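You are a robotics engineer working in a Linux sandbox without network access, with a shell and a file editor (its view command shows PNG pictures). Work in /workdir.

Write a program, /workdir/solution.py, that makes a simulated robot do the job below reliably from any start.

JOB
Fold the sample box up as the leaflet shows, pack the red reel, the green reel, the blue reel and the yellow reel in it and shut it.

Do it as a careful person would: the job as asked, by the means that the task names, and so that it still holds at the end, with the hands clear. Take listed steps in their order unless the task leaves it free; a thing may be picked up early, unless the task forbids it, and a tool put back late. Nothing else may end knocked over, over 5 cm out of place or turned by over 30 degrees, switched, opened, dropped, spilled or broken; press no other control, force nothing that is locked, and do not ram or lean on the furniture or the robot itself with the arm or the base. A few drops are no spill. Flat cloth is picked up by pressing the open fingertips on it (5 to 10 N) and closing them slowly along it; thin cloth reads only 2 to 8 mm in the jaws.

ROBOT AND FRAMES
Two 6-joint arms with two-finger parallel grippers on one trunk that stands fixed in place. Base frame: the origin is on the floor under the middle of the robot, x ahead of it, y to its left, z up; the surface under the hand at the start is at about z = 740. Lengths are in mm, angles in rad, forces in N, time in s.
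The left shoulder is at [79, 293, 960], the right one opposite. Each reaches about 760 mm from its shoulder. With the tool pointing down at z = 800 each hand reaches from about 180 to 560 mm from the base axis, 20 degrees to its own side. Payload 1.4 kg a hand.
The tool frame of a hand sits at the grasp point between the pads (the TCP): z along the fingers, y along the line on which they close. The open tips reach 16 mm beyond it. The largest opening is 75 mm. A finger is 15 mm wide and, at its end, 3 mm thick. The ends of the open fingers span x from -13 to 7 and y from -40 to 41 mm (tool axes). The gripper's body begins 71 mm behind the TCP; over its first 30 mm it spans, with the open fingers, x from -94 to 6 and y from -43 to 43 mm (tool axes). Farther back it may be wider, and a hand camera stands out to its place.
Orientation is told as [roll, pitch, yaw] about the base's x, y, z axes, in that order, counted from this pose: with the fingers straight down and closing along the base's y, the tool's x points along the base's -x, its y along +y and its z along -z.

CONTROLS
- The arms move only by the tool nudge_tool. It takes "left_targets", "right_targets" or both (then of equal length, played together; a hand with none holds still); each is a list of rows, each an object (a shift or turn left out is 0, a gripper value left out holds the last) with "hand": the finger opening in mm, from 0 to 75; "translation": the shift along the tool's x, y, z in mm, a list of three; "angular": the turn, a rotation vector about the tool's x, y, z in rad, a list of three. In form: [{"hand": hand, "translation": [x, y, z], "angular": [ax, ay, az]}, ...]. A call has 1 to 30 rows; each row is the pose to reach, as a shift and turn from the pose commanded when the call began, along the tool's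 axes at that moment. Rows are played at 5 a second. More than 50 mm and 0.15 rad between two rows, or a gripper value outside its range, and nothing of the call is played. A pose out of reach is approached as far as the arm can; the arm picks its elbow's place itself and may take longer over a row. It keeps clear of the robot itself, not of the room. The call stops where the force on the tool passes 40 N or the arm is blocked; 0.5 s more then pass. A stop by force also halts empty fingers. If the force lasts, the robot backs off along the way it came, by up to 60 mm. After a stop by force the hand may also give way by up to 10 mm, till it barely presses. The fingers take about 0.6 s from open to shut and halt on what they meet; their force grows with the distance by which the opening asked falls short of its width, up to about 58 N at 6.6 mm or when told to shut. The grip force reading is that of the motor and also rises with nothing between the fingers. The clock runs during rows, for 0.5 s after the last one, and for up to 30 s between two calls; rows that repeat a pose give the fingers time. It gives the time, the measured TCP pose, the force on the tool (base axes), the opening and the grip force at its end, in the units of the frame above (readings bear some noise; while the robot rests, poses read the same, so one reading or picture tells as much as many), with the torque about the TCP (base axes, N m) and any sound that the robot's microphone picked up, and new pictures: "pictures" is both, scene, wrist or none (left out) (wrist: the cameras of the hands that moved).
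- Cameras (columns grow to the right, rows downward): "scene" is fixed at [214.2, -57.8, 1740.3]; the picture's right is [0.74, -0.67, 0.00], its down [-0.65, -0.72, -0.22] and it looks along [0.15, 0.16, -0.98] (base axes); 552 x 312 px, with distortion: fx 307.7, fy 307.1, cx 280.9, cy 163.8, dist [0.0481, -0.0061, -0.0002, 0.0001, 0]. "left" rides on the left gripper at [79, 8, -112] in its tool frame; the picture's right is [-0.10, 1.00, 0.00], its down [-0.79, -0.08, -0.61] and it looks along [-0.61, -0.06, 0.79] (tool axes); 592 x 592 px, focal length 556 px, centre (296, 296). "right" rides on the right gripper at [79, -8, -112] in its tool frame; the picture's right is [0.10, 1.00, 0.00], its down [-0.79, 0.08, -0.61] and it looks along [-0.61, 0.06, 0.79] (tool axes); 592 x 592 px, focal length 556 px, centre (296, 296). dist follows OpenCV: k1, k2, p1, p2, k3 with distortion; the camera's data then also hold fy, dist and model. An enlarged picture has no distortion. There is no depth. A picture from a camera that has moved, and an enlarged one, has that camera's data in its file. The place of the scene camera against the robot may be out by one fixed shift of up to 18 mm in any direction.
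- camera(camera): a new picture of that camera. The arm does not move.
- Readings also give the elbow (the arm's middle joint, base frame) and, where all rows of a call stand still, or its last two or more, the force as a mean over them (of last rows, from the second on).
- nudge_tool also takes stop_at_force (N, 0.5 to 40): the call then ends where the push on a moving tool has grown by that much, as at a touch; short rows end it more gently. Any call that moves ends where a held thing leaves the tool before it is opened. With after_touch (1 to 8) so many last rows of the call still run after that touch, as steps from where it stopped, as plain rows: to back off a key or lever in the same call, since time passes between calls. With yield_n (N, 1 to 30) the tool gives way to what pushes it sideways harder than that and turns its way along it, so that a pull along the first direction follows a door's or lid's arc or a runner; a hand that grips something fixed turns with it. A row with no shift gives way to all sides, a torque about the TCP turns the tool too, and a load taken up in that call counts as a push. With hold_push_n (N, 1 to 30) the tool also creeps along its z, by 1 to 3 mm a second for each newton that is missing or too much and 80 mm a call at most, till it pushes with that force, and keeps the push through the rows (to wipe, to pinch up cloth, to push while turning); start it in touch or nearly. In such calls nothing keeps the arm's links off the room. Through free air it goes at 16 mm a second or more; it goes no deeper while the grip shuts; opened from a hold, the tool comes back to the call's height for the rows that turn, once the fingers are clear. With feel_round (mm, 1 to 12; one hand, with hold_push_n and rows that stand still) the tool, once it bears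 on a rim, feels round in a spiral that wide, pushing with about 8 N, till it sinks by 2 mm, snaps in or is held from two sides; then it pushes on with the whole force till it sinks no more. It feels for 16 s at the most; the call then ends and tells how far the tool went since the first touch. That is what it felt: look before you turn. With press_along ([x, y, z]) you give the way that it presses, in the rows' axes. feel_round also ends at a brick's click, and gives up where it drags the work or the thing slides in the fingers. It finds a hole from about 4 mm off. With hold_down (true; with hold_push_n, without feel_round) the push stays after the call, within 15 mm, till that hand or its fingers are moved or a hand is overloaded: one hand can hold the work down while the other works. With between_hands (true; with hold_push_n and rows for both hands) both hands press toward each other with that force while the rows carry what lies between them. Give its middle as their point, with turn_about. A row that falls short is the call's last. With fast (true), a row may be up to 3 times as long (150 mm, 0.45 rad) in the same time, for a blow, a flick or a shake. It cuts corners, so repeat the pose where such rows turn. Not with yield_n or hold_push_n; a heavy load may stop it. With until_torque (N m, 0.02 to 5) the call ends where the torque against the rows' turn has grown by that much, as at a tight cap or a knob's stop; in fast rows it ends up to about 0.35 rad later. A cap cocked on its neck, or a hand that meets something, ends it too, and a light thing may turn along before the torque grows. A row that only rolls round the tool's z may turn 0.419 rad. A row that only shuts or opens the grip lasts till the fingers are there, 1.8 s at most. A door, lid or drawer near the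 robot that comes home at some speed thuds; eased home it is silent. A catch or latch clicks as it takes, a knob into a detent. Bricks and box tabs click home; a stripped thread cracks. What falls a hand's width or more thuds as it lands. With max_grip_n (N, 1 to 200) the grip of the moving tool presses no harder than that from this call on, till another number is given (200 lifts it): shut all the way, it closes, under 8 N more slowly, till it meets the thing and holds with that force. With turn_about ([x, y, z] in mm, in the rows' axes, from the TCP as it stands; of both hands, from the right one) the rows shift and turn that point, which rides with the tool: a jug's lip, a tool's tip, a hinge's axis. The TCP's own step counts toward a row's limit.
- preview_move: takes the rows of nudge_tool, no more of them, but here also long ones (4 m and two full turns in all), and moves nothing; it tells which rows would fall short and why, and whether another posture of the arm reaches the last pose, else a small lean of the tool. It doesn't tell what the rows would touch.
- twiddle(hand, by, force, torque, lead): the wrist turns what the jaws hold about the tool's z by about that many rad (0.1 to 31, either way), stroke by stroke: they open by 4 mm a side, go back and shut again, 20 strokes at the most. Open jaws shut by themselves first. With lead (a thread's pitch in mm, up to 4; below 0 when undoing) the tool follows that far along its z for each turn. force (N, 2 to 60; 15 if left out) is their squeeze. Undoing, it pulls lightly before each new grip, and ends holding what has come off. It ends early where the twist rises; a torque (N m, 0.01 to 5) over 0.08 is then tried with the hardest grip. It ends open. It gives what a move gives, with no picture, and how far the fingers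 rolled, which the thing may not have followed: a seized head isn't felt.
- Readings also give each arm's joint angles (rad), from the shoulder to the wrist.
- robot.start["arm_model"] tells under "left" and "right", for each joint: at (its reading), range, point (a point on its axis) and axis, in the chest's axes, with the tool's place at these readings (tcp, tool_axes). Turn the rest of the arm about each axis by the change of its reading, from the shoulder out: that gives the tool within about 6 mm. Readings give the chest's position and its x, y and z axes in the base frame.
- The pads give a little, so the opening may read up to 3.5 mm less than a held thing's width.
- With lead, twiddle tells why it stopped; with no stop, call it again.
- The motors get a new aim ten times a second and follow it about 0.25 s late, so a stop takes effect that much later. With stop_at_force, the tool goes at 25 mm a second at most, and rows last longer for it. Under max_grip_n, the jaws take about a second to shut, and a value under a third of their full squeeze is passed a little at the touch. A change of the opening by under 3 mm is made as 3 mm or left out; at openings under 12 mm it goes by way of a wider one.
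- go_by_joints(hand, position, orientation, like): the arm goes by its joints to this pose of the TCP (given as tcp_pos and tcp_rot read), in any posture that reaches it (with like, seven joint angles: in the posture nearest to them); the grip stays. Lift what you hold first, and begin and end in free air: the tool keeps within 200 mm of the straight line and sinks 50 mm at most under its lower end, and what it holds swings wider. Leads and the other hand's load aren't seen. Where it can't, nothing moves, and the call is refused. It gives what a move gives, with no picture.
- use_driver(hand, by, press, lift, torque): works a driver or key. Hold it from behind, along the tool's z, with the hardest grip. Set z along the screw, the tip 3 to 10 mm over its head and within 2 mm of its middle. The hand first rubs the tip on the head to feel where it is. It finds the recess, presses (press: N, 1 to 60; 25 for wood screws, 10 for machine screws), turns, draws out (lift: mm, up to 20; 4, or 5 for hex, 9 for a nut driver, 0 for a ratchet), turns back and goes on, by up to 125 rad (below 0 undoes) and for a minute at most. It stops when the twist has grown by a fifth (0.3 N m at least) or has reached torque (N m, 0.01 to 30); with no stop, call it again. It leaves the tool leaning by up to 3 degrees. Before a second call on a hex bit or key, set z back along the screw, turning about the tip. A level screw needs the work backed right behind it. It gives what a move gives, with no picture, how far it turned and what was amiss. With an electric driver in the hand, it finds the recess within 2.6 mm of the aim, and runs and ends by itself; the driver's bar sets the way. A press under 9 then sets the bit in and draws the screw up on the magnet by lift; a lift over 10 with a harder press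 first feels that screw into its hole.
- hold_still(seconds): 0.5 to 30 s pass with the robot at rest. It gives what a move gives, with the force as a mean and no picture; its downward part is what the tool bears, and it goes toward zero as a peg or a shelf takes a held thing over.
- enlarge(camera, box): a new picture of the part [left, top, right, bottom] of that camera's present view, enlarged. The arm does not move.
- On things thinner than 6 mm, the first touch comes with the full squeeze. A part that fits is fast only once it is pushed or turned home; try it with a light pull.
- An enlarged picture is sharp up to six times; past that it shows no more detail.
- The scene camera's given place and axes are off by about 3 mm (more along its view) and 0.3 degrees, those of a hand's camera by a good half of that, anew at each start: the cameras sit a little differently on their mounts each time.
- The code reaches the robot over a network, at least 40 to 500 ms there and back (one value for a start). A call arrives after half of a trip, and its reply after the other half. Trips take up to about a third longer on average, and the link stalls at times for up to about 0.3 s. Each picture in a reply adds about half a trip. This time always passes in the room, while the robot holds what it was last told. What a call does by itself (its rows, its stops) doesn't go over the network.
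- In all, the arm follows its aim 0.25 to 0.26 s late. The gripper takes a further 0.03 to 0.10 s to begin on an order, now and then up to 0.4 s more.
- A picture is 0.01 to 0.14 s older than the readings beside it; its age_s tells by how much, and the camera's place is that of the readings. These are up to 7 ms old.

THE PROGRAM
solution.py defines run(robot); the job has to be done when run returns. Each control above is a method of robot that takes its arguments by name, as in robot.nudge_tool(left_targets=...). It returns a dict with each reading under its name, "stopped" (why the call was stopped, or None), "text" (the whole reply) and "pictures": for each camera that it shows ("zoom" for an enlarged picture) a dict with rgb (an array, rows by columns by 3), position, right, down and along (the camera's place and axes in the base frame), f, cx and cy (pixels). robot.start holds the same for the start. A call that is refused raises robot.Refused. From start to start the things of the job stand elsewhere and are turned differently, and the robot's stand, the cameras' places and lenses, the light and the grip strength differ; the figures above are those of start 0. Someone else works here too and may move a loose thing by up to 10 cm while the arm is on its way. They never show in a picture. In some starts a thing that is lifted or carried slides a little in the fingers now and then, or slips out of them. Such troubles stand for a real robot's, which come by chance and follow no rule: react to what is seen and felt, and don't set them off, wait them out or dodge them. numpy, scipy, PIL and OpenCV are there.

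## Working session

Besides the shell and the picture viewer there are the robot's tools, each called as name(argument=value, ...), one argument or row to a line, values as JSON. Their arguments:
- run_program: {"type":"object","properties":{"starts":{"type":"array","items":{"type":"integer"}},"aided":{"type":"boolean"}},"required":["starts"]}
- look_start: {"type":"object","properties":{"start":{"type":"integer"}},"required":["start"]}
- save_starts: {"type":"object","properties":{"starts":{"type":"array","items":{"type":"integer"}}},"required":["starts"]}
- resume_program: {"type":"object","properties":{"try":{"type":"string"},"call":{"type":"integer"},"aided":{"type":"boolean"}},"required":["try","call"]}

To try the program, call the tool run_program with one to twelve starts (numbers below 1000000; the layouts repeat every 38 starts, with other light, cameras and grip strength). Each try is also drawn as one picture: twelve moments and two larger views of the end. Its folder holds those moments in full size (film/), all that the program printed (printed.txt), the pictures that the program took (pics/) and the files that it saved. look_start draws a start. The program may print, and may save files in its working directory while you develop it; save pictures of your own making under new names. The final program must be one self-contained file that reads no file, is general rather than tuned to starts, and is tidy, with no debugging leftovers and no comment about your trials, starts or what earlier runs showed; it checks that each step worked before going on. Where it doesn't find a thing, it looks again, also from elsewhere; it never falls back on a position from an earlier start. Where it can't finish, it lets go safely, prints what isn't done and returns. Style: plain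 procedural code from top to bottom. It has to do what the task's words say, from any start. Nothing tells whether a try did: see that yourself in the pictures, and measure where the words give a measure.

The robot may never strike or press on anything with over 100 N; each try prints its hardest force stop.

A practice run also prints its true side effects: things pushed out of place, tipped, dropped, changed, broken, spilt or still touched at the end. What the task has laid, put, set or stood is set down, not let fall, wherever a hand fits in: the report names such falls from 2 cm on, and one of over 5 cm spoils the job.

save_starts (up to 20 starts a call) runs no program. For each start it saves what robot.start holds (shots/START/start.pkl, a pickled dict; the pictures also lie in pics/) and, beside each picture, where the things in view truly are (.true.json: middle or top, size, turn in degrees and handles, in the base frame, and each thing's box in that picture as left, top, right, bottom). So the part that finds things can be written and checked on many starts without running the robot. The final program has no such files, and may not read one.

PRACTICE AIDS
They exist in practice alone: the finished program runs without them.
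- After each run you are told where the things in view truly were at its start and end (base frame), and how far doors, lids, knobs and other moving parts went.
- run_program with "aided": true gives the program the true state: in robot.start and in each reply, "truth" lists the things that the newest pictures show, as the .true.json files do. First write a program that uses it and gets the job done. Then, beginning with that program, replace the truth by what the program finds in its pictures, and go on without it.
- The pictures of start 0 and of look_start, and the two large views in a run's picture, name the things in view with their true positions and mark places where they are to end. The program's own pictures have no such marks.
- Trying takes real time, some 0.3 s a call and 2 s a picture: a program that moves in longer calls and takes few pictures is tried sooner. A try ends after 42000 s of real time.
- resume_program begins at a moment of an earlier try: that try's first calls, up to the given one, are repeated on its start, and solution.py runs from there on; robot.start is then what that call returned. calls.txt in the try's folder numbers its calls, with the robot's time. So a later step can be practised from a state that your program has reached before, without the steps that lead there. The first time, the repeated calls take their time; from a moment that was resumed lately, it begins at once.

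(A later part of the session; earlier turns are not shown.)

```bash
cd /workdir && cat src/c_steps.py src/c_z_front.py
```

```text
# ---------------------------------------------------------------- holding and moving the box

TIP = (4, 0, 16)
OVERVIEW = (-5, 0, 135, 0)
TRAY = np.array([200, 160])
ROOM = 14                                                    # to be left round a tray


def on_panel(name, folds, at, fingers, spine, tip=(0, 0, 16), push=(0, 0, 0), jaw=None):
    """A waypoint told in the flat blank's axes and carried along by a folded panel.

    The fingers point along `fingers`, and their straight backs look as nearly as they can along `spine`.
    """
    R, shift = panel_pose(name, {**now.folds, **folds})
    z = np.array(fingers) / np.linalg.norm(fingers)
    y = np.cross(z, spine) / np.linalg.norm(np.cross(z, spine))
    return way(in_box(*(R @ at + shift)), with_box(R @ np.column_stack([np.cross(y, z), y, z])), tip, with_box(R @ push), jaw)


def landing(w, push):
    """Waypoints that touch down gently and then press."""
    return [raised(w, 6), dict(w, rows=3), dict(w, push=-UP * push)]


def hold_down(hand, u, v, push=14, jaw=40, lean=.5):
    """Presses the box on the table with two open fingertips, leaning away from the other hand."""
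    w = way(in_box(u, v, 2), with_box(facing(-1.4 * SIDE[hand], lean)), TIP, jaw=jaw)
    move(**{hand: travel(hand, raised(w, 58), 840)})
    move(step=12, **{hand: landing(w, push)})


def on_side(angle, u, h=14, jaw=0, lean=0):
    """The left hand's fingers on both faces of the left side wall, their tips h above its crease."""
    return on_panel('left side', {'left side': angle}, (u, 81.5 + h, 0), (np.sin(lean), -np.cos(lean), 0), -X, jaw=jaw)


def take_side(u, h=14, lean=0):
    angle = now.folds['left side']
    move(left=travel('left', on_side(angle, u, 75, 30, lean)))
    move(step=15, left=on_side(angle, u, h, 30, lean))
    if not 1 < grip('left', on_side(angle, u, h, 0, lean), 200) < 7:
        raise Trouble('the side wall is not between the fingers')


def let_side_go(u):
    angle = (now.folds['left side'] + 90) / 2
    move(left=[on_side(90, u), on_side(angle, u, 14, 30), on_side(angle, u, 75, 30)])


def shift_box(goal):
    """Slides the box to a place by its left side wall, giving the trays a wide berth."""
    x, y, _ = now.box
    take_side(-20)
    move(step=10, left=on_side(90, -20))
    for now.box in np.array([(x, goal[1], 0) if abs(goal[1]) > abs(y) else (goal[0], y, 0), goal], float):
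        move(step=10, settle=2, left=on_side(90, -20))
    let_side_go(-20)


def slide_blank(hand, goal):
    """Slides and turns the blank under two fingertips that press on it near its middle."""
    def at(z):
        return way(in_box(74, SIDE[hand] * (60 if now.folds.get(hand + ' side', 0) > 5 else 105), z), with_box(facing(-SIDE[hand] * np.pi / 2, .25)), TIP, jaw=75)

    start, swing = at(2), goal[2] - now.box[2]
    move(**{hand: travel(hand, at(30), 830)})
    move(step=8, **{hand: landing(start, 16)})
    now.box = np.array(goal, float)
    end = dict(at(2), axes=turn(UP, np.clip(swing / 2, -.07, .07)) @ at(2)['axes'])      # the fingertips slip as they turn
    shift = end['at'] - start['at']
    drag = shift / max(np.linalg.norm(shift), 10) * 6 - UP * 16
    move(step=8, **{hand: [dict(start, push=drag), dict(end, push=drag, rows=12)]})
    work(hand, [end] * 2, most=22, down=16)
    move(**{hand: stay(hand, (0, 0, 0))})
    lift_off(hand)


def find_tray(hand):
    """The middle and the axes of the tray on a hand's side, told from the pair of reels that stands in it."""
    spots = search(hand, *[colour for colour in REELS if REELS[colour][1] == hand])
    park(hand)
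    along = np.subtract(*spots) / np.linalg.norm(np.subtract(*spots))
    return np.mean(spots, axis=0), np.array([along, [-along[1], along[0]]])


def leeway(boxes, place):
    """For each of some places of the box, how much room the trays would leave round it and round the finger that works there."""
    points = [(*spot, 0) for spot in place[3:]]
    for name, (_, crease, cuts) in PANELS.items():
        R, shift = panel_pose(name, now.folds)
        points += [point for point in flat_edges([crease, *cuts], 6)[0] * [1, 1, 0] @ R.T + shift if point[2] < 20]
    points = np.array([placed(np.array(points), box)[:, :2] for box in boxes])
    gaps = [(np.abs((points - middle) @ axes.T) - TRAY / 2).max(2).min(1) for middle, axes in now.trays]
    return np.min([np.full(len(boxes), ROOM), *gaps], axis=0)


def berth(place):
    """Where the box is to lie for a place: as near to the middle line as the trays allow."""
    nearest, best, farthest = place[:3]
    boxes = np.array([(x, y, 0.0) for x in (best - 18, best, best + 18) if nearest + 6 <= x <= farthest - 6 for y in range(-84, 85, 3)])
    return boxes[np.argmax(10 * leeway(boxes, place) - np.abs(boxes[:, 1]) - np.abs(boxes[:, 0] - best) / 2)]


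def is_at(place):
    """Whether the box lies straight, clear of the trays and hardly farther out than its berth."""
    (x, y, heading), goal = now.box, berth(place)
    room, best = leeway([now.box, goal], place)
    if not place[0] <= x <= place[2] or room < best - 7:
        return False
    if now.folds.get('left side', 0) < 60:
        return abs(y) < min(abs(goal[1]) + 30, 100) and abs(heading) < .12
    return max(abs(y), abs(y + 250 * heading)) < abs(goal[1]) + 14 and abs(heading) < .045


def get_ready(hand, place, look, *creases):
    """Surveys the box and brings it to a place unless it is there.

    A place is the nearest, the best and the farthest x, and any spots (u, v) that must be free for a finger.
    """
    for _ in range(6):
        near = abs(now.box[0] - place[1]) < 45 and abs(now.box[1]) < 110 and abs(now.box[2]) < .2
        views = survey(hand, look, *creases) if near else survey(hand, OVERVIEW)
        if is_at(place):
            if near:
                return views
        elif now.folds.get('left side', 0) < 60:
            slide_blank(hand, berth(place))
        else:
            park(*{hand} - {'left'})
            shift_box(berth(place))
            park(*{'left'} - {hand})
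    raise Trouble('the box does not stay in its place')


MIDDLE = (325, 350, 378)


def lay_out():
    """Finds the blank and the trays, slides the blank to the middle and calibrates the arms on it."""
    park(*HANDS)
    locate()
    now.first_x = now.first_x or now.box[0]
    calibrate(2)
    now.trays = [find_tray(hand) for hand in HANDS]
    hand = 'left' if now.box[2] > 0 else 'right'
    get_ready(hand, (*MIDDLE, *outside(side_flap('left'))), OVERVIEW)
    park(hand)
    calibrate(4)


# ---------------------------------------------------------------- side walls, wings and tuck

def flap(name, hand, hinge, inward, length, heading, leans, rolls=(-.15, -.48)):
    """A flap and how a hand gets at it: a point of its crease, the way in from there, and the leans to break and to fold it."""
    inward = np.array([*inward, 0.0])
    return SimpleNamespace(name=name, hand=hand, hinge=np.array([*hinge, CARD]), inward=inward, length=length, rolls=rolls,
                           axes=[facing(heading, lean) for lean in leans], sense=np.sign(facing(heading)[:, 1] @ inward))


def side_flap(hand):
    return flap(hand + ' side', hand, (22, 81.5 * SIDE[hand]), (0, -SIDE[hand]), 46.6, 0, (.2, .2))


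def outside(f):
    """The corners of the room that a finger needs outside a flap's edge."""
    return [(f.hinge - f.inward * (f.length + 17) + np.cross(UP, f.inward) * aside)[:2] for aside in (-14, 0, 14)]


def astride(f, finger, across, z, roll, gap, push=0, jaw=None, rows=None):
    """The open hand astride a crease, with its inner (1) or outer (-1) fingertip or their middle (0)
    so far inside the crease and over the card, rolled inwards."""
    return way(in_box(*(f.hinge + f.inward * across + UP * z)), with_box(turn(np.cross(UP, f.inward), roll) @ f.axes[0]),
               (4, finger * f.sense * (gap / 2 + 1.5), 16), push * (.18 * (jaw == 0) * with_box(f.inward) - UP), gap if jaw is None else jaw, rows)


def break_crease(f, hand):
    """One fingertip holds the blank down while the other takes the flap by its edge and lifts it."""
    out, push = -f.length - 8, 32
    move(**{hand: travel(hand, astride(f, 0, -10, 70, 0, 74), 840)})
    move(options=dict(max_grip_n=19), **{hand: astride(f, -1, out, 10, -.05, 74)})
    move(step=6, **{hand: [astride(f, -1, out, -CARD - .5, -.05, 74), astride(f, -1, out, -CARD, -.05, 74, 3),
                           astride(f, 0, out + 38.5, -1.4, -.026, 74, 14)]})
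    now.arms[hand].goal['jaw'] = 0
    move(**{hand: astride(f, 0, out + 42, -1.4, -.026, 74, push, 0, 4)})
    inside, ways = opening(hand) + 1.5 - f.length, []
    for angle in np.radians(np.arange(0, 51, 2.5)):
        y, z = inside + f.length * np.cos(angle), f.length * np.sin(angle) - 1.4
        roll = np.arctan2(z, y) + .01
        ways.append(astride(f, 1, inside, 0, roll, np.hypot(y, z) - 1.5, push, 0, 1))
    move(**{hand: ways})
    gap = now.arms[hand].goal['jaw'] = opening(hand)
    move(**{hand: [astride(f, 1, inside, 0, roll, gap, rows=3), astride(f, 1, inside, 8, roll, 75), astride(f, 0, -10, 60, 0, 74)]})
    now.folds[f.name] = 22


def sweep(f, upto):
    """The outer finger's pad takes the raised flap by its edge and carries it over, then its tip presses it down."""
    hand, holder, start, gap = f.hand, OTHER[f.hand], now.folds[f.name], 32

    def pad(across, z, roll):
        axes = with_box(turn(np.cross(UP, f.inward), roll) @ f.axes[1])
        return way(in_box(*(f.hinge + f.inward * across + UP * (z - CARD / 2))), axes, (4, -f.sense * gap / 2, 16), jaw=gap)

    def on_arc(degrees):
        a, roll = np.radians(degrees), np.interp(degrees, [70, 135], f.rolls)
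        out, normal = np.array([-np.cos(a), np.sin(a)]), np.array([np.sin(a), np.cos(a)])
        depth = np.interp(degrees, [50, 85], [min(f.length * np.sin(np.radians(start)) - 4, 12), 11])
        along = out if a > np.pi / 2 + roll else np.array([np.sin(roll), np.cos(roll)])
        return pad(*(out * f.length - normal * CARD / 2 - along * depth), roll)

    first, inward = on_arc(start), with_box(f.inward)
    clear = dict(first, at=first['at'] - inward * 9)
    move(step=12, **{hand: [raised(clear, 40), clear, first, dict(first, push=inward * 2)]})
    work(hand, [on_arc(a) for a in np.arange(start + 3, 70, 6)], holder, 8, least=inward * 2)
    work(hand, [on_arc(a) for a in np.r_[np.arange(max(start + 3, 72), upto, 6), upto, upto]], holder, 8)
    ease_off(hand, [on_arc(a) for a in np.arange(upto, 55, -8)] + [pad(-f.length * .6, f.length + 25, f.rolls[0])], holder)
    now.folds[f.name] = .59 * upto - 6


def raise_flap(f, place, look, hold, uptos, least):
    """Breaks a flap's crease and folds it so far over that it springs back to no less than an angle."""
    hand, other = f.hand, OTHER[f.hand]
    for _ in range(9):
        get_ready(hand, (*place, *outside(f)), look, f.name)
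        if now.folds[f.name] >= least:
            return park(hand)
        if now.folds[f.name] >= 13:
            move(**{hand: travel(hand, astride(f, 0, -10, 70, 0, 74), 840)})
            hold_down(other, *hold)
            sweep(f, uptos[int(now.folds[f.name] > 40)])
            lift_off(other)
            park(other)
        elif in_reach(hand, astride(f, 1, 68 - f.length, 0, .55, 63), .3):
            break_crease(f, hand)
        else:
            park(hand)
            break_crease(f, other)
            park(other)
    raise Trouble(f'the {f.name} does not stay up')


def raise_side(hand):
    s = SIDE[hand]
    raise_flap(side_flap(hand), MIDDLE, (-20, 55 * s, 135, 0), (12, -42 * s), (160, 166), 82)


def raise_tuck():
    f = flap('tuck', 'left', (250.7, 40), (-1, 0), 39.5, -np.pi / 2, (.65, .65), (-.1, -.1))
    raise_flap(f, (228, 255, 262), (225, 50, 110, -np.pi / 2), (150, -50, 14, 40, .7), (105, 115), 48)


def raise_wing(hand):
    s = SIDE[hand]
    f = flap(hand + ' wing', hand, (190, 76.9 * s), (0, -s), 39, 0, (.45, .2))
    raise_flap(f, (230, 260, 285), (160, 80 * s, 90, 0), (175, -38 * s), (170, 178), 87)


# ---------------------------------------------------------------- the ears

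def ear(hand, end):
    """The name of an ear; end is -1 in front and 1 behind."""
    return f"{hand} {'front' if end < 0 else 'back'} ear"


def break_ear(hand, end):
    """Pinches an ear and turns it about its crease."""
    s, name = SIDE[hand], ear(hand, end)
    upto, radius = (66, 46) if end < 0 else (60, 41)

    def at(angle, jaw, h=26):
        return on_panel(name, {name: angle}, (end * (68.2 + radius), s * (81.5 + h), 0), (0, -s, 0), -X, jaw=jaw)

    first = now.folds[name]
    while upto > 45 and not in_reach(hand, at(upto, 0)):
        upto -= 2
    move(**{hand: travel(hand, at(first, 36, 75))})
    move(step=15, **{hand: at(first, 36)})
    grip(hand, at(first, 0), 16)
    move(**{hand: [at(a, 0) for a in np.linspace(first, upto, int((upto - first) / 6))]})
    rest = upto * .53
    move(**{hand: [at(a, 0) for a in np.linspace(upto, rest + 15, 6)] + [at(rest + 5, 30), at(rest, 30, 80)]})
    now.folds[name] = upto * .47


def squeeze_ear(hand, end):
    """One finger backs the side wall while the other sweeps the ear round towards it."""
    s, name, radius = SIDE[hand], ear(hand, end), 38
    edge, farthest = (7, 30) if end > 0 else (-19, 20)

    def at(angle, force=0, h=26, clear=0):
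        a = np.radians(angle)
        inner = np.sin(a) * min(radius, farthest / max(np.cos(a), .1)) - np.interp(angle, [50, 90, 120], [10, 0, -1.5])
        gap = max(inner + 2 + clear, 15 if angle < 90 else 0)
        beyond = min(radius * np.cos(a), farthest) + 1.5 * np.sin(a)
        point = end * (68.2 + beyond), s * (81.5 + h), inner + np.interp(angle, [90, 130], [0, 4])
        push = force * np.array([-end * np.sin(a) ** .5, 0, max(0, np.cos(a))])
        return on_panel(hand + ' side', {}, point, (0, -s, 0), -X, (edge, -s * gap / 2, 16), push, gap)

    start = now.folds[name] - 18
    move(**{hand: travel(hand, at(start, 0, 75, 10))})
    move(step=15, **{hand: [at(start, 0, 26, 10)] + [at(a, 1.3, 26, np.interp(a, [110, 135], [10, 0])) for a in np.linspace(start, 165, 20)]})
    grip(hand, at(175), 12)
    move(**{hand: [at(a) for a in np.linspace(168, 78, 24)] + [at(75, 0, 80, 6)]})
    now.folds[name] = 94


def fold_ears(hand):
    s, other = SIDE[hand], OTHER[hand]
    for attempt in range(4):
        get_ready(hand, MIDDLE, (-45, 55 * s, 160, 0), hand + ' side', ear(hand, -1), ear(hand, 1))
        ends = [end for end in (-1, 1) if now.folds[ear(hand, end)] < 80]
        if not ends or attempt == 3:
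            break
        park(hand)
        hold_down(other, -5, -42 * s, 12)
        for end in ends:
            if now.folds[ear(hand, end)] < 18:
                break_ear(hand, end)
            squeeze_ear(hand, end)
        lift_off(other)
        park(other)
    park(hand)
    if ends:
        raise Trouble(f'the {ear(hand, ends[0])} does not stay in')


# ---------------------------------------------------------------- the front wall

AHEAD = (381, 387, 397)


def swung(w, pitch, shift, push, twist):
    """A waypoint carried along with the box, which is tipped nose down about its front crease and shifted."""
    R, centre = turn(with_box(Y), -np.radians(pitch)), in_box(-71.6, 0, 0)
    return way(centre + R @ (w['at'] - centre) + with_box(X) * shift, R @ w['axes'], w['tip'], with_box(push), w['jaw'],
               twist=with_box(-Y) * twist)


def break_front():
    """Takes the box by a side wall and tips it on to its nose, so that the table bends the front wall up."""
    def side(angle, h=12, jaw=0, lean=-.25):
        return on_side(angle, -48, h, jaw, lean)

    def tipped(degrees, load=1):
        shift = max(nearest, np.interp(degrees, [5, 30, 56], [345, 395, 445])) - now.box[0]
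        down, twist = np.interp(degrees, [0, 15, 30], [6, 6, 4]), np.interp(degrees, [0, 10, 25], [100, 500, 300])
        return swung(side(84), degrees, shift, load * np.array([1.5 * (15 < degrees < 56), 0, -down]), load * twist)

    nearest = np.clip(now.first_x - 20, AHEAD[1], 435)       # the front wall has to be over the table, as it was at first
    take_side(-48, 12, -.25)
    move(step=10, left=[side(84), tipped(0, 0)])
    move(left=[tipped(a) for a in np.linspace(0, 68, 24)])
    move(left=[tipped(a, np.interp(a, [34, 68], [0, .8])) for a in np.linspace(68, 0, 18)])
    now.box = berth(AHEAD)
    move(step=10, left=[side(84), side(84, jaw=30), side(84, 75, 30, 0)])


def course(keys, step):
    """Rows of numbers a step apart along the line through the key rows, measured by their first two columns."""
    keys = np.array(keys, float)
    length = np.r_[0, np.linalg.norm(np.diff(keys[:, :2], axis=0), axis=1).cumsum()]
    return np.column_stack([np.interp(np.linspace(0, length[-1], int(length[-1] / step) + 2), length, column) for column in keys.T])


def roll_front():
    """While the left hand holds the box, the right one stands the front wall up and wipes the inner wall over."""
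    def pad(u, z, jaw=40, roll=.1):
        axes = turn(Y, roll) @ facing(np.pi / 2, np.interp(u, [-154, -84], [.3, .68]))
        return way(in_box(u, -46, z), with_box(axes), (4, jaw / 2, 16), jaw=jaw)

    def behind(angle, back=0, up=0):
        depth, roll, a = np.interp(angle, [45, 90], [13, 24]), np.interp(angle, [50, 90], [-.1, .1]), np.radians(angle)
        return pad(-73 - 102 * np.cos(a) - depth * np.tan(roll) - back, 1.4 + 102 * np.sin(a) - depth + up, 40, roll)

    rest = now.folds['front']
    wipe = [(-72, 80, 40), (-62, 79, 40), (-53, 73, 40), (-47, 63, 40), (-44, 53, 40), (-43, 44, 25), (-43, 38, 15)]
    take_side(10)
    move(step=10, left=[dict(on_side(92, 10), push=-UP * push) for push in (5, 16)])
    move(step=12, options=dict(max_grip_n=200), right=travel('right', behind(rest, 9, 50)) + [behind(rest, 9), behind(rest)])
    work('right', [behind(angle) for angle in np.linspace(rest + 3, 90, 12)], 'left', 6)
    work('right', [pad(*row) for row in course(wipe, 3.5)], 'left')
    move(right=stay('right', -UP * 6), left=stay('left', -UP * 10))
    now.folds['left side'] = 88
    let_side_go(10)


def pinch(angle, roll=.12, clear=0, up=0, push=0, shut=False):
    """The left hand astride the front wall, with its far fingertip on the inner wall."""
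    a = np.radians(angle)
    u, z = -66 + 35 * np.cos(a) + 1.5 * np.sin(a), 51.5 - 35 * np.sin(a) + 1.5 * np.cos(a)
    jaw = (u + 73.5) * np.cos(roll) + (50 - z) * np.sin(roll) + clear
    axes = with_box(turn(Y, roll) @ facing(-np.pi / 2, .55))
    return way(in_box(u, 42, z + up), axes, (6, jaw / 2, 16), -UP * push, 0 if shut else jaw)


def turn_inner_down():
    """The left hand's far fingertip takes the inner wall over from the right hand and turns it down."""
    move(step=12, options=dict(max_grip_n=25), left=travel('left', pinch(22, 0, 16, 40), 860) + [pinch(22, 0, 16)])
    move(left=[pinch(a, .05, 12, push=np.interp(a, [22, 30], [0, 4])) for a in (26, 30, 34)], right=stay('right', -UP * 2))
    lift_off('right', 60)
    park('right')
    for a in np.arange(38, 84, 6):
        move(left=pinch(a, .12, np.interp(a, [34, 52], [12, 0]), push=4))


def set_tabs():
    """A rolling pinch drives the inner wall down, harder and harder till its tabs click into their slots."""
    for force, push in (25, 7), (35, 13), (45, 19), (55, 25):
        grip('left', pinch(90, push=4), force)
        for roll in .2, .28, .36:
            move(left=dict(pinch(90, roll, up=-(roll - .12) * 12, push=push, shut=True), rows=3))
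        if 'click' in now.sounds:
            break
    move(left=[pinch(90, .12, shut=True), pinch(90, 0, 25), pinch(90, 0, 25, 70)])


def press_top():
    """Presses the rolled top of the front wall level."""
    def top(z, push=0):
        return way(in_box(-68, 0, z), with_box(facing(0, .05)), (0, 0, 16), -UP * push, 60)

    move(left=travel('left', top(70), 850))
    move(step=6, left=[top(52), top(52, 20), top(52, 20)])
    move(left=[top(52), top(80)])


LOCKED = {'front': 90, 'top': 88, 'inner': 92, 'left side': 90, 'right side': 90, 'left front ear': 90, 'right front ear': 90}


def close_front():
    for _ in range(3):
        if 'click' in now.sounds:
            break
        get_ready('left', (325, 376, 397) if now.folds.get('front', 0) < 15 else AHEAD, (-100, 30, 150, 0), 'left side', 'front')
        if now.folds['front'] < 15:
            break_front()
            now.folds['front'] = 30
        else:
            roll_front()
            turn_inner_down()
            set_tabs()
    if 'click' not in now.sounds:
        raise Trouble('the tabs have not clicked')
    now.folds.update(LOCKED)
    survey('left', OVERVIEW)
    press_top()
```

```bash
cd /workdir && cat src/c_zy_reels.py src/c_zz_lid.py src/d_job.py src/e0.py
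```

```text
# ---------------------------------------------------------------- the reels

REEL_WIDTH, REEL_TOP = 54, 23
# Reel: its hue, the hand on its side and its place in the box.
REELS = {'red': (0, 'left', (37, 31)), 'green': (135, 'left', (-15, 31)),
         'blue': (222, 'right', (37, -31)), 'yellow': (46, 'right', (-15, -31))}


def spot_reels(view):
    """Where a hand's camera sees reels: each is found by its dark hole and named by the hue round that."""
    eye, axes = pose = camera_pose(view)
    middle, steps = eye + axes[:, 2] * (TABLE + REEL_TOP - eye[2]) / axes[2, 2], np.arange(-280, 280, .8)
    grid = np.stack(np.meshgrid(middle[0] + steps, middle[1] + steps, TABLE + REEL_TOP), -1)[:, :, 0]
    rgb = cv2.GaussianBlur(np.float32(view['rgb']), (0, 0), .8) * past_fingers(view)[..., None]
    plan = sample(rgb, project(view, pose, grid))
    ring = np.abs(np.hypot(*np.mgrid[-12:13, -12:13]) - 11) < .7
    bright = plan.max(2)
    holes = cv2.erode(bright, np.uint8(ring), borderValue=0) > 1.7 * cv2.blur(bright, (5, 5)) + 12
    found = {}
    for column, row in cv2.connectedComponentsWithStats(np.uint8(holes))[3][1:]:
        around = np.median(cv2.getRectSubPix(plan, ring.shape, (column, row))[ring], axis=0)
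        hue, saturation, _ = cv2.cvtColor(np.float32([[around]]) / 255, cv2.COLOR_RGB2HSV)[0, 0]
        for colour, (own, _, _) in REELS.items():
            if saturation > .15 and abs((hue - own + 180) % 360 - 180) < (12 if own < 90 else 30):
                found[colour] = grid[0, 0, :2] + .8 * np.array([column, row])
    return found


def at_reel(spot, heading, up=0, back=0, jaw=None, push=0):
    """The fingers on both sides of a reel, leaning so that they take up least room, and away from the robot when near it."""
    axes = turn(Y, np.clip((255 - spot[0]) / 120, 0, .15)) @ facing(heading, .35)
    return way([*spot[:2], TABLE + 9 + up], axes, (0, 0, 16 + back), -UP * push, jaw)


def search(hand, *colours):
    """Looks for reels on a hand's side of the table and in the box, and tells where they are."""
    found = {}
    for x, y in (370, 300), (270, 300), (450, 400), (450, 200), (300, 420), (300, 180), (520, 300), (330, 40), (450, 40):
        look_at(hand, [x, SIDE[hand] * y, TABLE], 200)
        found.update(spot_reels(shoot(hand)))
        if found.keys() >= set(colours):
            return [found[colour] for colour in colours]
    raise Trouble(f'the {" or ".join(colours)} reel is not to be seen')


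def platform_gap(w):
    """How far the open gripper and its camera stay from the platform that the arms stand on."""
    edges = np.array([[(7, 41, 16), (7, 64, -60)], [(-8, 41, 16), (-80, 64, -60)], [(-80, 64, -60), (-94, 64, -75)],
                      [(7, 64, -60), (7, 72, -100)], [(86, 45, -108), (100, 20, -125)], [(86, 45, -108), (7, 20, -100)]])
    points = np.linspace(edges[:, 0], edges[:, 1], 12).reshape(-1, 3)
    x, _, z = ((np.r_[points, points * [1, -1, 1]] - w['tip']) @ w['axes'].T + w['at']).T
    return np.maximum(x - 164, z - 856).min()


def heading_for(hand, spot, attempt):
    """A heading at which the hand can take a reel; another one at each attempt."""
    reach, gaps = spot - now.arms[hand].points[0][:2], {}
    for roll in 0, .7, -.7, 1.2, -1.2, 1.5, -1.5, 1.8, -1.8:
        heading = np.arctan2(reach[1], reach[0]) - SIDE[hand] * roll
        ways = [at_reel(spot, heading, *offset) for offset in ((0, 0), (22, 0), (0, 75), (90, 0))]
        if all(in_reach(hand, w) for w in ways):
            gaps[heading] = min(12, *map(platform_gap, ways))
    if not gaps:
        raise Trouble(f'a reel at {spot.round()} is out of reach')
    best = [heading for heading, gap in gaps.items() if gap > max(gaps.values()) - 3]
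    return best[attempt % len(best)]


def pick(hand, colour, spot, attempt):
    """Looks at a reel from close by until it is under the fingers and takes it; tells whether it is held."""
    for _ in range(4):
        heading = heading_for(hand, spot, attempt)
        move(settle=2, **{hand: travel(hand, at_reel(spot, heading, 0, 75, 75), 835)})
        last, spot = spot, spot_reels(shoot(hand)).get(colour)
        if spot is None:
            spot, = search(hand, colour)
        elif np.linalg.norm(spot - last) < 12:
            move(step=15, **{hand: [at_reel(spot, heading, 22), at_reel(spot, heading)]})
            width = grip(hand, at_reel(spot, heading), 25)
            if abs(width - REEL_WIDTH + 1) < 5:
                now.arms[hand].load_from = at_reel(spot, heading)
                move(step=15, **{hand: at_reel(spot, heading, 70)})
                return opening(hand) > REEL_WIDTH - 6
            move(**{hand: [at_reel(spot, heading, jaw=75), at_reel(spot, heading, 70)]})
            break
    return False


def put(hand, u, v):
    """Lowers the held reel where there is room, slides it to its place and lets go."""
    heading, start = now.box[2], in_box(u - 12, v, 0)
    move(**{hand: travel(hand, at_reel(start, heading, 65), 835)})
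    move(step=8, **{hand: [at_reel(start, heading, 1), at_reel(in_box(u, v, 0), heading, 0), at_reel(in_box(u, v, 0), heading, -1, push=1)]})
    now.arms[hand].load_from = None
    jaw = now.arms[hand].goal['jaw'] = opening(hand) + 7
    move(step=12, **{hand: [dict(at_reel(in_box(u, v, 0), heading, jaw=jaw), rows=3), at_reel(in_box(u, v, 0), heading, 70)]})


def pack(colour):
    _, hand, place = REELS[colour]
    for attempt in range(6):
        spot = spot_reels(get_ready(hand, (345, 371, 385), OVERVIEW)[0]).get(colour)
        if spot is not None and np.linalg.norm(spot - in_box(*place, 0)[:2]) < 11:
            return park(hand)
        if pick(hand, colour, search(hand, colour)[0] if spot is None else spot, attempt):
            put(hand, *place)
    raise Trouble(f'the {colour} reel is not in its place')


# ---------------------------------------------------------------- the lid

LID_LOOK = (20, 48, 220, -1.15, .4)
AJAR = {'back': 87, 'lid': 75}                               # hides whatever the lid may hide once it has been brought over


def break_back():
    """Takes the lid by a wing and stands it up once, while the other hand holds the box down."""
    def wing(back, jaw=0, h=26):
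        R, shift = panel_pose('left wing', {**now.folds, 'back': back})
        return way(in_box(*(R @ [175, 76.9 + h, 0] + shift)), with_box(facing(0, np.interp(back, [0, 85], [.2, 1.1]))), (-2, 0, 4), jaw=jaw)

    start = now.folds['back']
    park('left')
    hold_down('right', -10, -24, 20, 24, .7)
    move(left=travel('left', wing(start, 40, 66), 815))
    move(step=12, left=wing(start, 40))
    grip('left', wing(start), 8)
    work('left', [wing(angle) for angle in np.arange(start + 4, 89, 4)], 'right', 5)
    ease_off('left', [wing(angle) for angle in np.arange(84, 38, -4)], 'right')
    move(left=[wing(38, 30), wing(38, 30, 85)])
    lift_off('right')
    park('right')
    now.folds['back'] = 36


def raise_lid():
    now.folds['lid'] = 0
    for _ in range(3):
        survey('left', LID_LOOK, 'back')
        if now.folds['back'] > 22:
            return park('left')
        get_ready('left', (345, 358, 364), OVERVIEW)
        break_back()
    raise Trouble('the lid does not stay up')


def behind_lid(back, lid, clear=0, up=0):
    """The left hand's far pad behind the lid's far end."""
    R, shift = panel_pose('lid', {'back': back, 'lid': lid})
    angle = back + lid
    down = R @ [-20, 0, 0] if angle > 90 else np.array([0, 0, -np.interp(angle, [45, 80], [14, 20])])
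    axes = with_box(facing(np.interp(angle, [30, 60], [-1.45, -np.pi / 2]), np.interp(angle, [30, 80], [.95, .65])))
    return way(in_box(*(R @ [250.7, 30, -CARD / 2] + shift + down + [clear, 0, up])), axes, (4, 31, 16), jaw=62)


def over_corner(lid, tuck, up=0, inside=35):
    """The left hand's far fingertip on the lid, so far from its end, and the near one on the tuck."""
    folds = {'back': 90, 'lid': lid, 'tuck': tuck}
    far, near = (R @ [250.7 + along, 34, -CARD / 2] + shift
                 for along, (R, shift) in ((-inside, panel_pose('lid', folds)), (25, panel_pose('tuck', folds))))
    du, _, dz = far - near - UP * up
    jaw = np.hypot(du, dz)
    return way(in_box(*near) + UP * up, with_box(turn(Y, -np.arctan2(dz, du)) @ facing(-np.pi / 2, .7)), (4, -jaw / 2, 16), jaw=jaw)


def on_lid(lid, up=0):
    """The left hand's far fingertip on the lid, with the near one clear of the front wall."""
    R, shift = panel_pose('lid', {'back': 90, 'lid': lid})
    axes = with_box(turn(Y, .12) @ facing(-np.pi / 2, .65))
    return way(in_box(*(R @ [250.7 - 35, 34, -CARD / 2] + shift + UP * up)), axes, (4, 33, 16), jaw=66)


def stop(u, v=-8, z=36):
    """The right hand's shut fingers beside the box, leaning away from its middle."""
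    roll = np.clip(u / 150, -.5, .42) * np.interp(v, [-110, -30], [.6, 1])
    return way(in_box(u, v, z), with_box(turn(Y, roll) @ facing(np.pi / 2, .75)), (4, np.sign(u) * 3, 16), jaw=0)


def push_lid(ways, most, backed=False):
    """Takes the left hand through waypoints; where the right one backs the box, they follow as far as that one gives way."""
    for w in ways:
        for _ in range(3):
            paths = dict(left=dict(w, push=needed_push('left', most)))
            if backed:
                paths['right'] = dict(stop(73), push=needed_push('right', most))
                paths['left']['at'] = w['at'] - with_box(X) * np.clip(lag('right') @ with_box(X), -8, 0)
            move(**paths)
            if np.linalg.norm(lag('left')) < 4:
                break
        if np.linalg.norm(lag('left')) > 24:
            raise Trouble('the lid has caught on something')


def swing_lid():
    """The left hand brings the lid over, while the right one keeps the box from sliding."""
    back, lid = now.folds['back'], now.folds['lid']
    path = [behind_lid(min(90, angle - lid), max(lid, angle - 90)) for angle in np.arange(back + lid + 3, 155, 3)]
    early = max(0, len(path) - 8)
    grip('right', now.arms['right'].goal, 15)
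    if early:
        move(step=12, right=travel('right', stop(-83, z=70), 850) + [stop(-83), stop(-75)])
    move(step=15, left=travel('left', behind_lid(back, lid, 14, 40), 930) + [behind_lid(back, lid, 14), behind_lid(back, lid)])
    now.folds.update(AJAR)
    push_lid(path[:early], 4)
    move(right=[stop(-80, -12), stop(-83, -60, 45), stop(-80, -110, 70)] if early else travel('right', stop(0, -130, 90), 850))
    push_lid(path[early:], 4)


def tuck_in():
    """The right hand backs the box while the left one turns the tuck in and takes it down behind the inner wall."""
    move(step=20, right=[stop(90, -110, 70), stop(90, z=45)])
    move(step=5, right=[stop(81), stop(73)])
    rest = min(now.folds['tuck'], 70)
    push_lid([over_corner(66, rest, 7, inside) for inside in (22, 27, 31, 35)], 4)
    push_lid([over_corner(66, angle) for angle in np.linspace(rest, 108, 8)], 12, True)
    push_lid([over_corner(angle, 108) for angle in (68, 70, 72, 74, 76, 78)], 12, True)
    push = UP * min(-3, now.arms['left'].goal['push'][2] - 1)
    move(left=[dict(w, push=push, rows=4) for w in (over_corner(78, 90, 5), over_corner(80, 72, 10), on_lid(84))],
         right=dict(stop(73), rows=4))
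    move(right=[stop(88), stop(90, -110, 70)])
    park('right')


def press_lid(start, push):
    """Presses the lid down flush and lets it go slowly."""
    push_lid([on_lid(angle) for angle in [*np.arange(start + 2, 90, 2), 90, 90]], 10)
    move(left=[dict(on_lid(90), push=now.arms['left'].goal['push'] - UP * push, rows=3), dict(on_lid(90), rows=6)])
    move(step=3, left=on_lid(90, 20))
    lift_off('left', 50)


def read_lid(views, creases):
    """Sets the back wall and the lid to the state that fits the pictures best: open if reels show, else held by the tuck."""
    if max(len(spot_reels(view)) for view in views) > 1:
        tuck, states = {}, [dict(back=back, lid=lid) for back in range(24, 60, 3) for lid in range(0, 60, 2)]
    else:
        tuck, states = dict(tuck=90), [dict(back=87, lid=lid) for lid in range(73, 98, 2)]
    names = [name for name in PANELS if hangs_on(name, creases)]
    scores = np.array([support(views, names, {**state, **tuck}, ('tuck', 'right wing')) for state in states])
    if scores.max() < np.median(scores) + 6:
        return False
    now.folds.update(states[scores.argmax()])
    return True


def shut_lid():
    for attempt in range(6):
        if now.folds['lid'] < 15:
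            get_ready('left', (364, 371, 379), OVERVIEW)
        else:
            survey('left', LID_LOOK, 'back', 'lid', read=read_lid)
        park('left')
        angle = now.folds['back'] + now.folds['lid']
        if angle > 176:
            return
        if angle < 166:
            swing_lid()
            tuck_in()
            press_lid(84, 0)
        else:
            move(step=10, left=travel('left', on_lid(angle - 90, 25), 860) + [on_lid(angle - 90)])
            now.folds.update(AJAR)
            press_lid(angle - 90, 2 * attempt)
        park('left')
    raise Trouble('the lid does not stay shut')


# ---------------------------------------------------------------- the job

JOB = [('lay the blank ready', lay_out),
       ('fold the left side up', raise_side, 'left'),
       ('fold the right side up', raise_side, 'right'),
       ('fold the left ears in', fold_ears, 'left'),
       ('fold the right ears in', fold_ears, 'right'),
       ('roll the front wall over', close_front),
       ('fold the tuck up', raise_tuck),
       ('fold the left wing up', raise_wing, 'left'),
       ('fold the right wing up', raise_wing, 'right'),
       ('crease the back wall', raise_lid),
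       *[(f'pack the {colour} reel', pack, colour) for colour in REELS],
       ('shut the lid', shut_lid)]


def attempt(what, step, *arguments):
    """Does a step, letting go and starting it over after any trouble; tells whether it is done."""
    for _ in range(3):
        try:
            step(*arguments)
            return True
        except Trouble as trouble:
            print(f'Trying to {what}: {trouble}.')
        try:
            let_go()
        except Trouble as trouble:
            print(f'Letting go: {trouble}.')
    return False


def run(robot):
    set_up(robot)
    for done, task in enumerate(JOB):
        if not attempt(*task):
            print('Not done:', ', '.join(what for what, *_ in JOB[done:]) + '.')
            return
    print('The box is folded, packed and shut.')
if not MOCK:
    for n, hs in (('break_crease', ()), ('sweep', ()), ('break_ear', ()), ('break_front', ()), ('roll_front', ('right',)), ('turn_inner_down', ('left',)), ('set_tabs', ()), ('swing_lid', ('left',)), ('tuck_in', ('left',))):
        wrap(n, lambda r, *a, n=n, hs=hs: state('    ' + n, *hs))
CHEAT = False
QUIET = True
```

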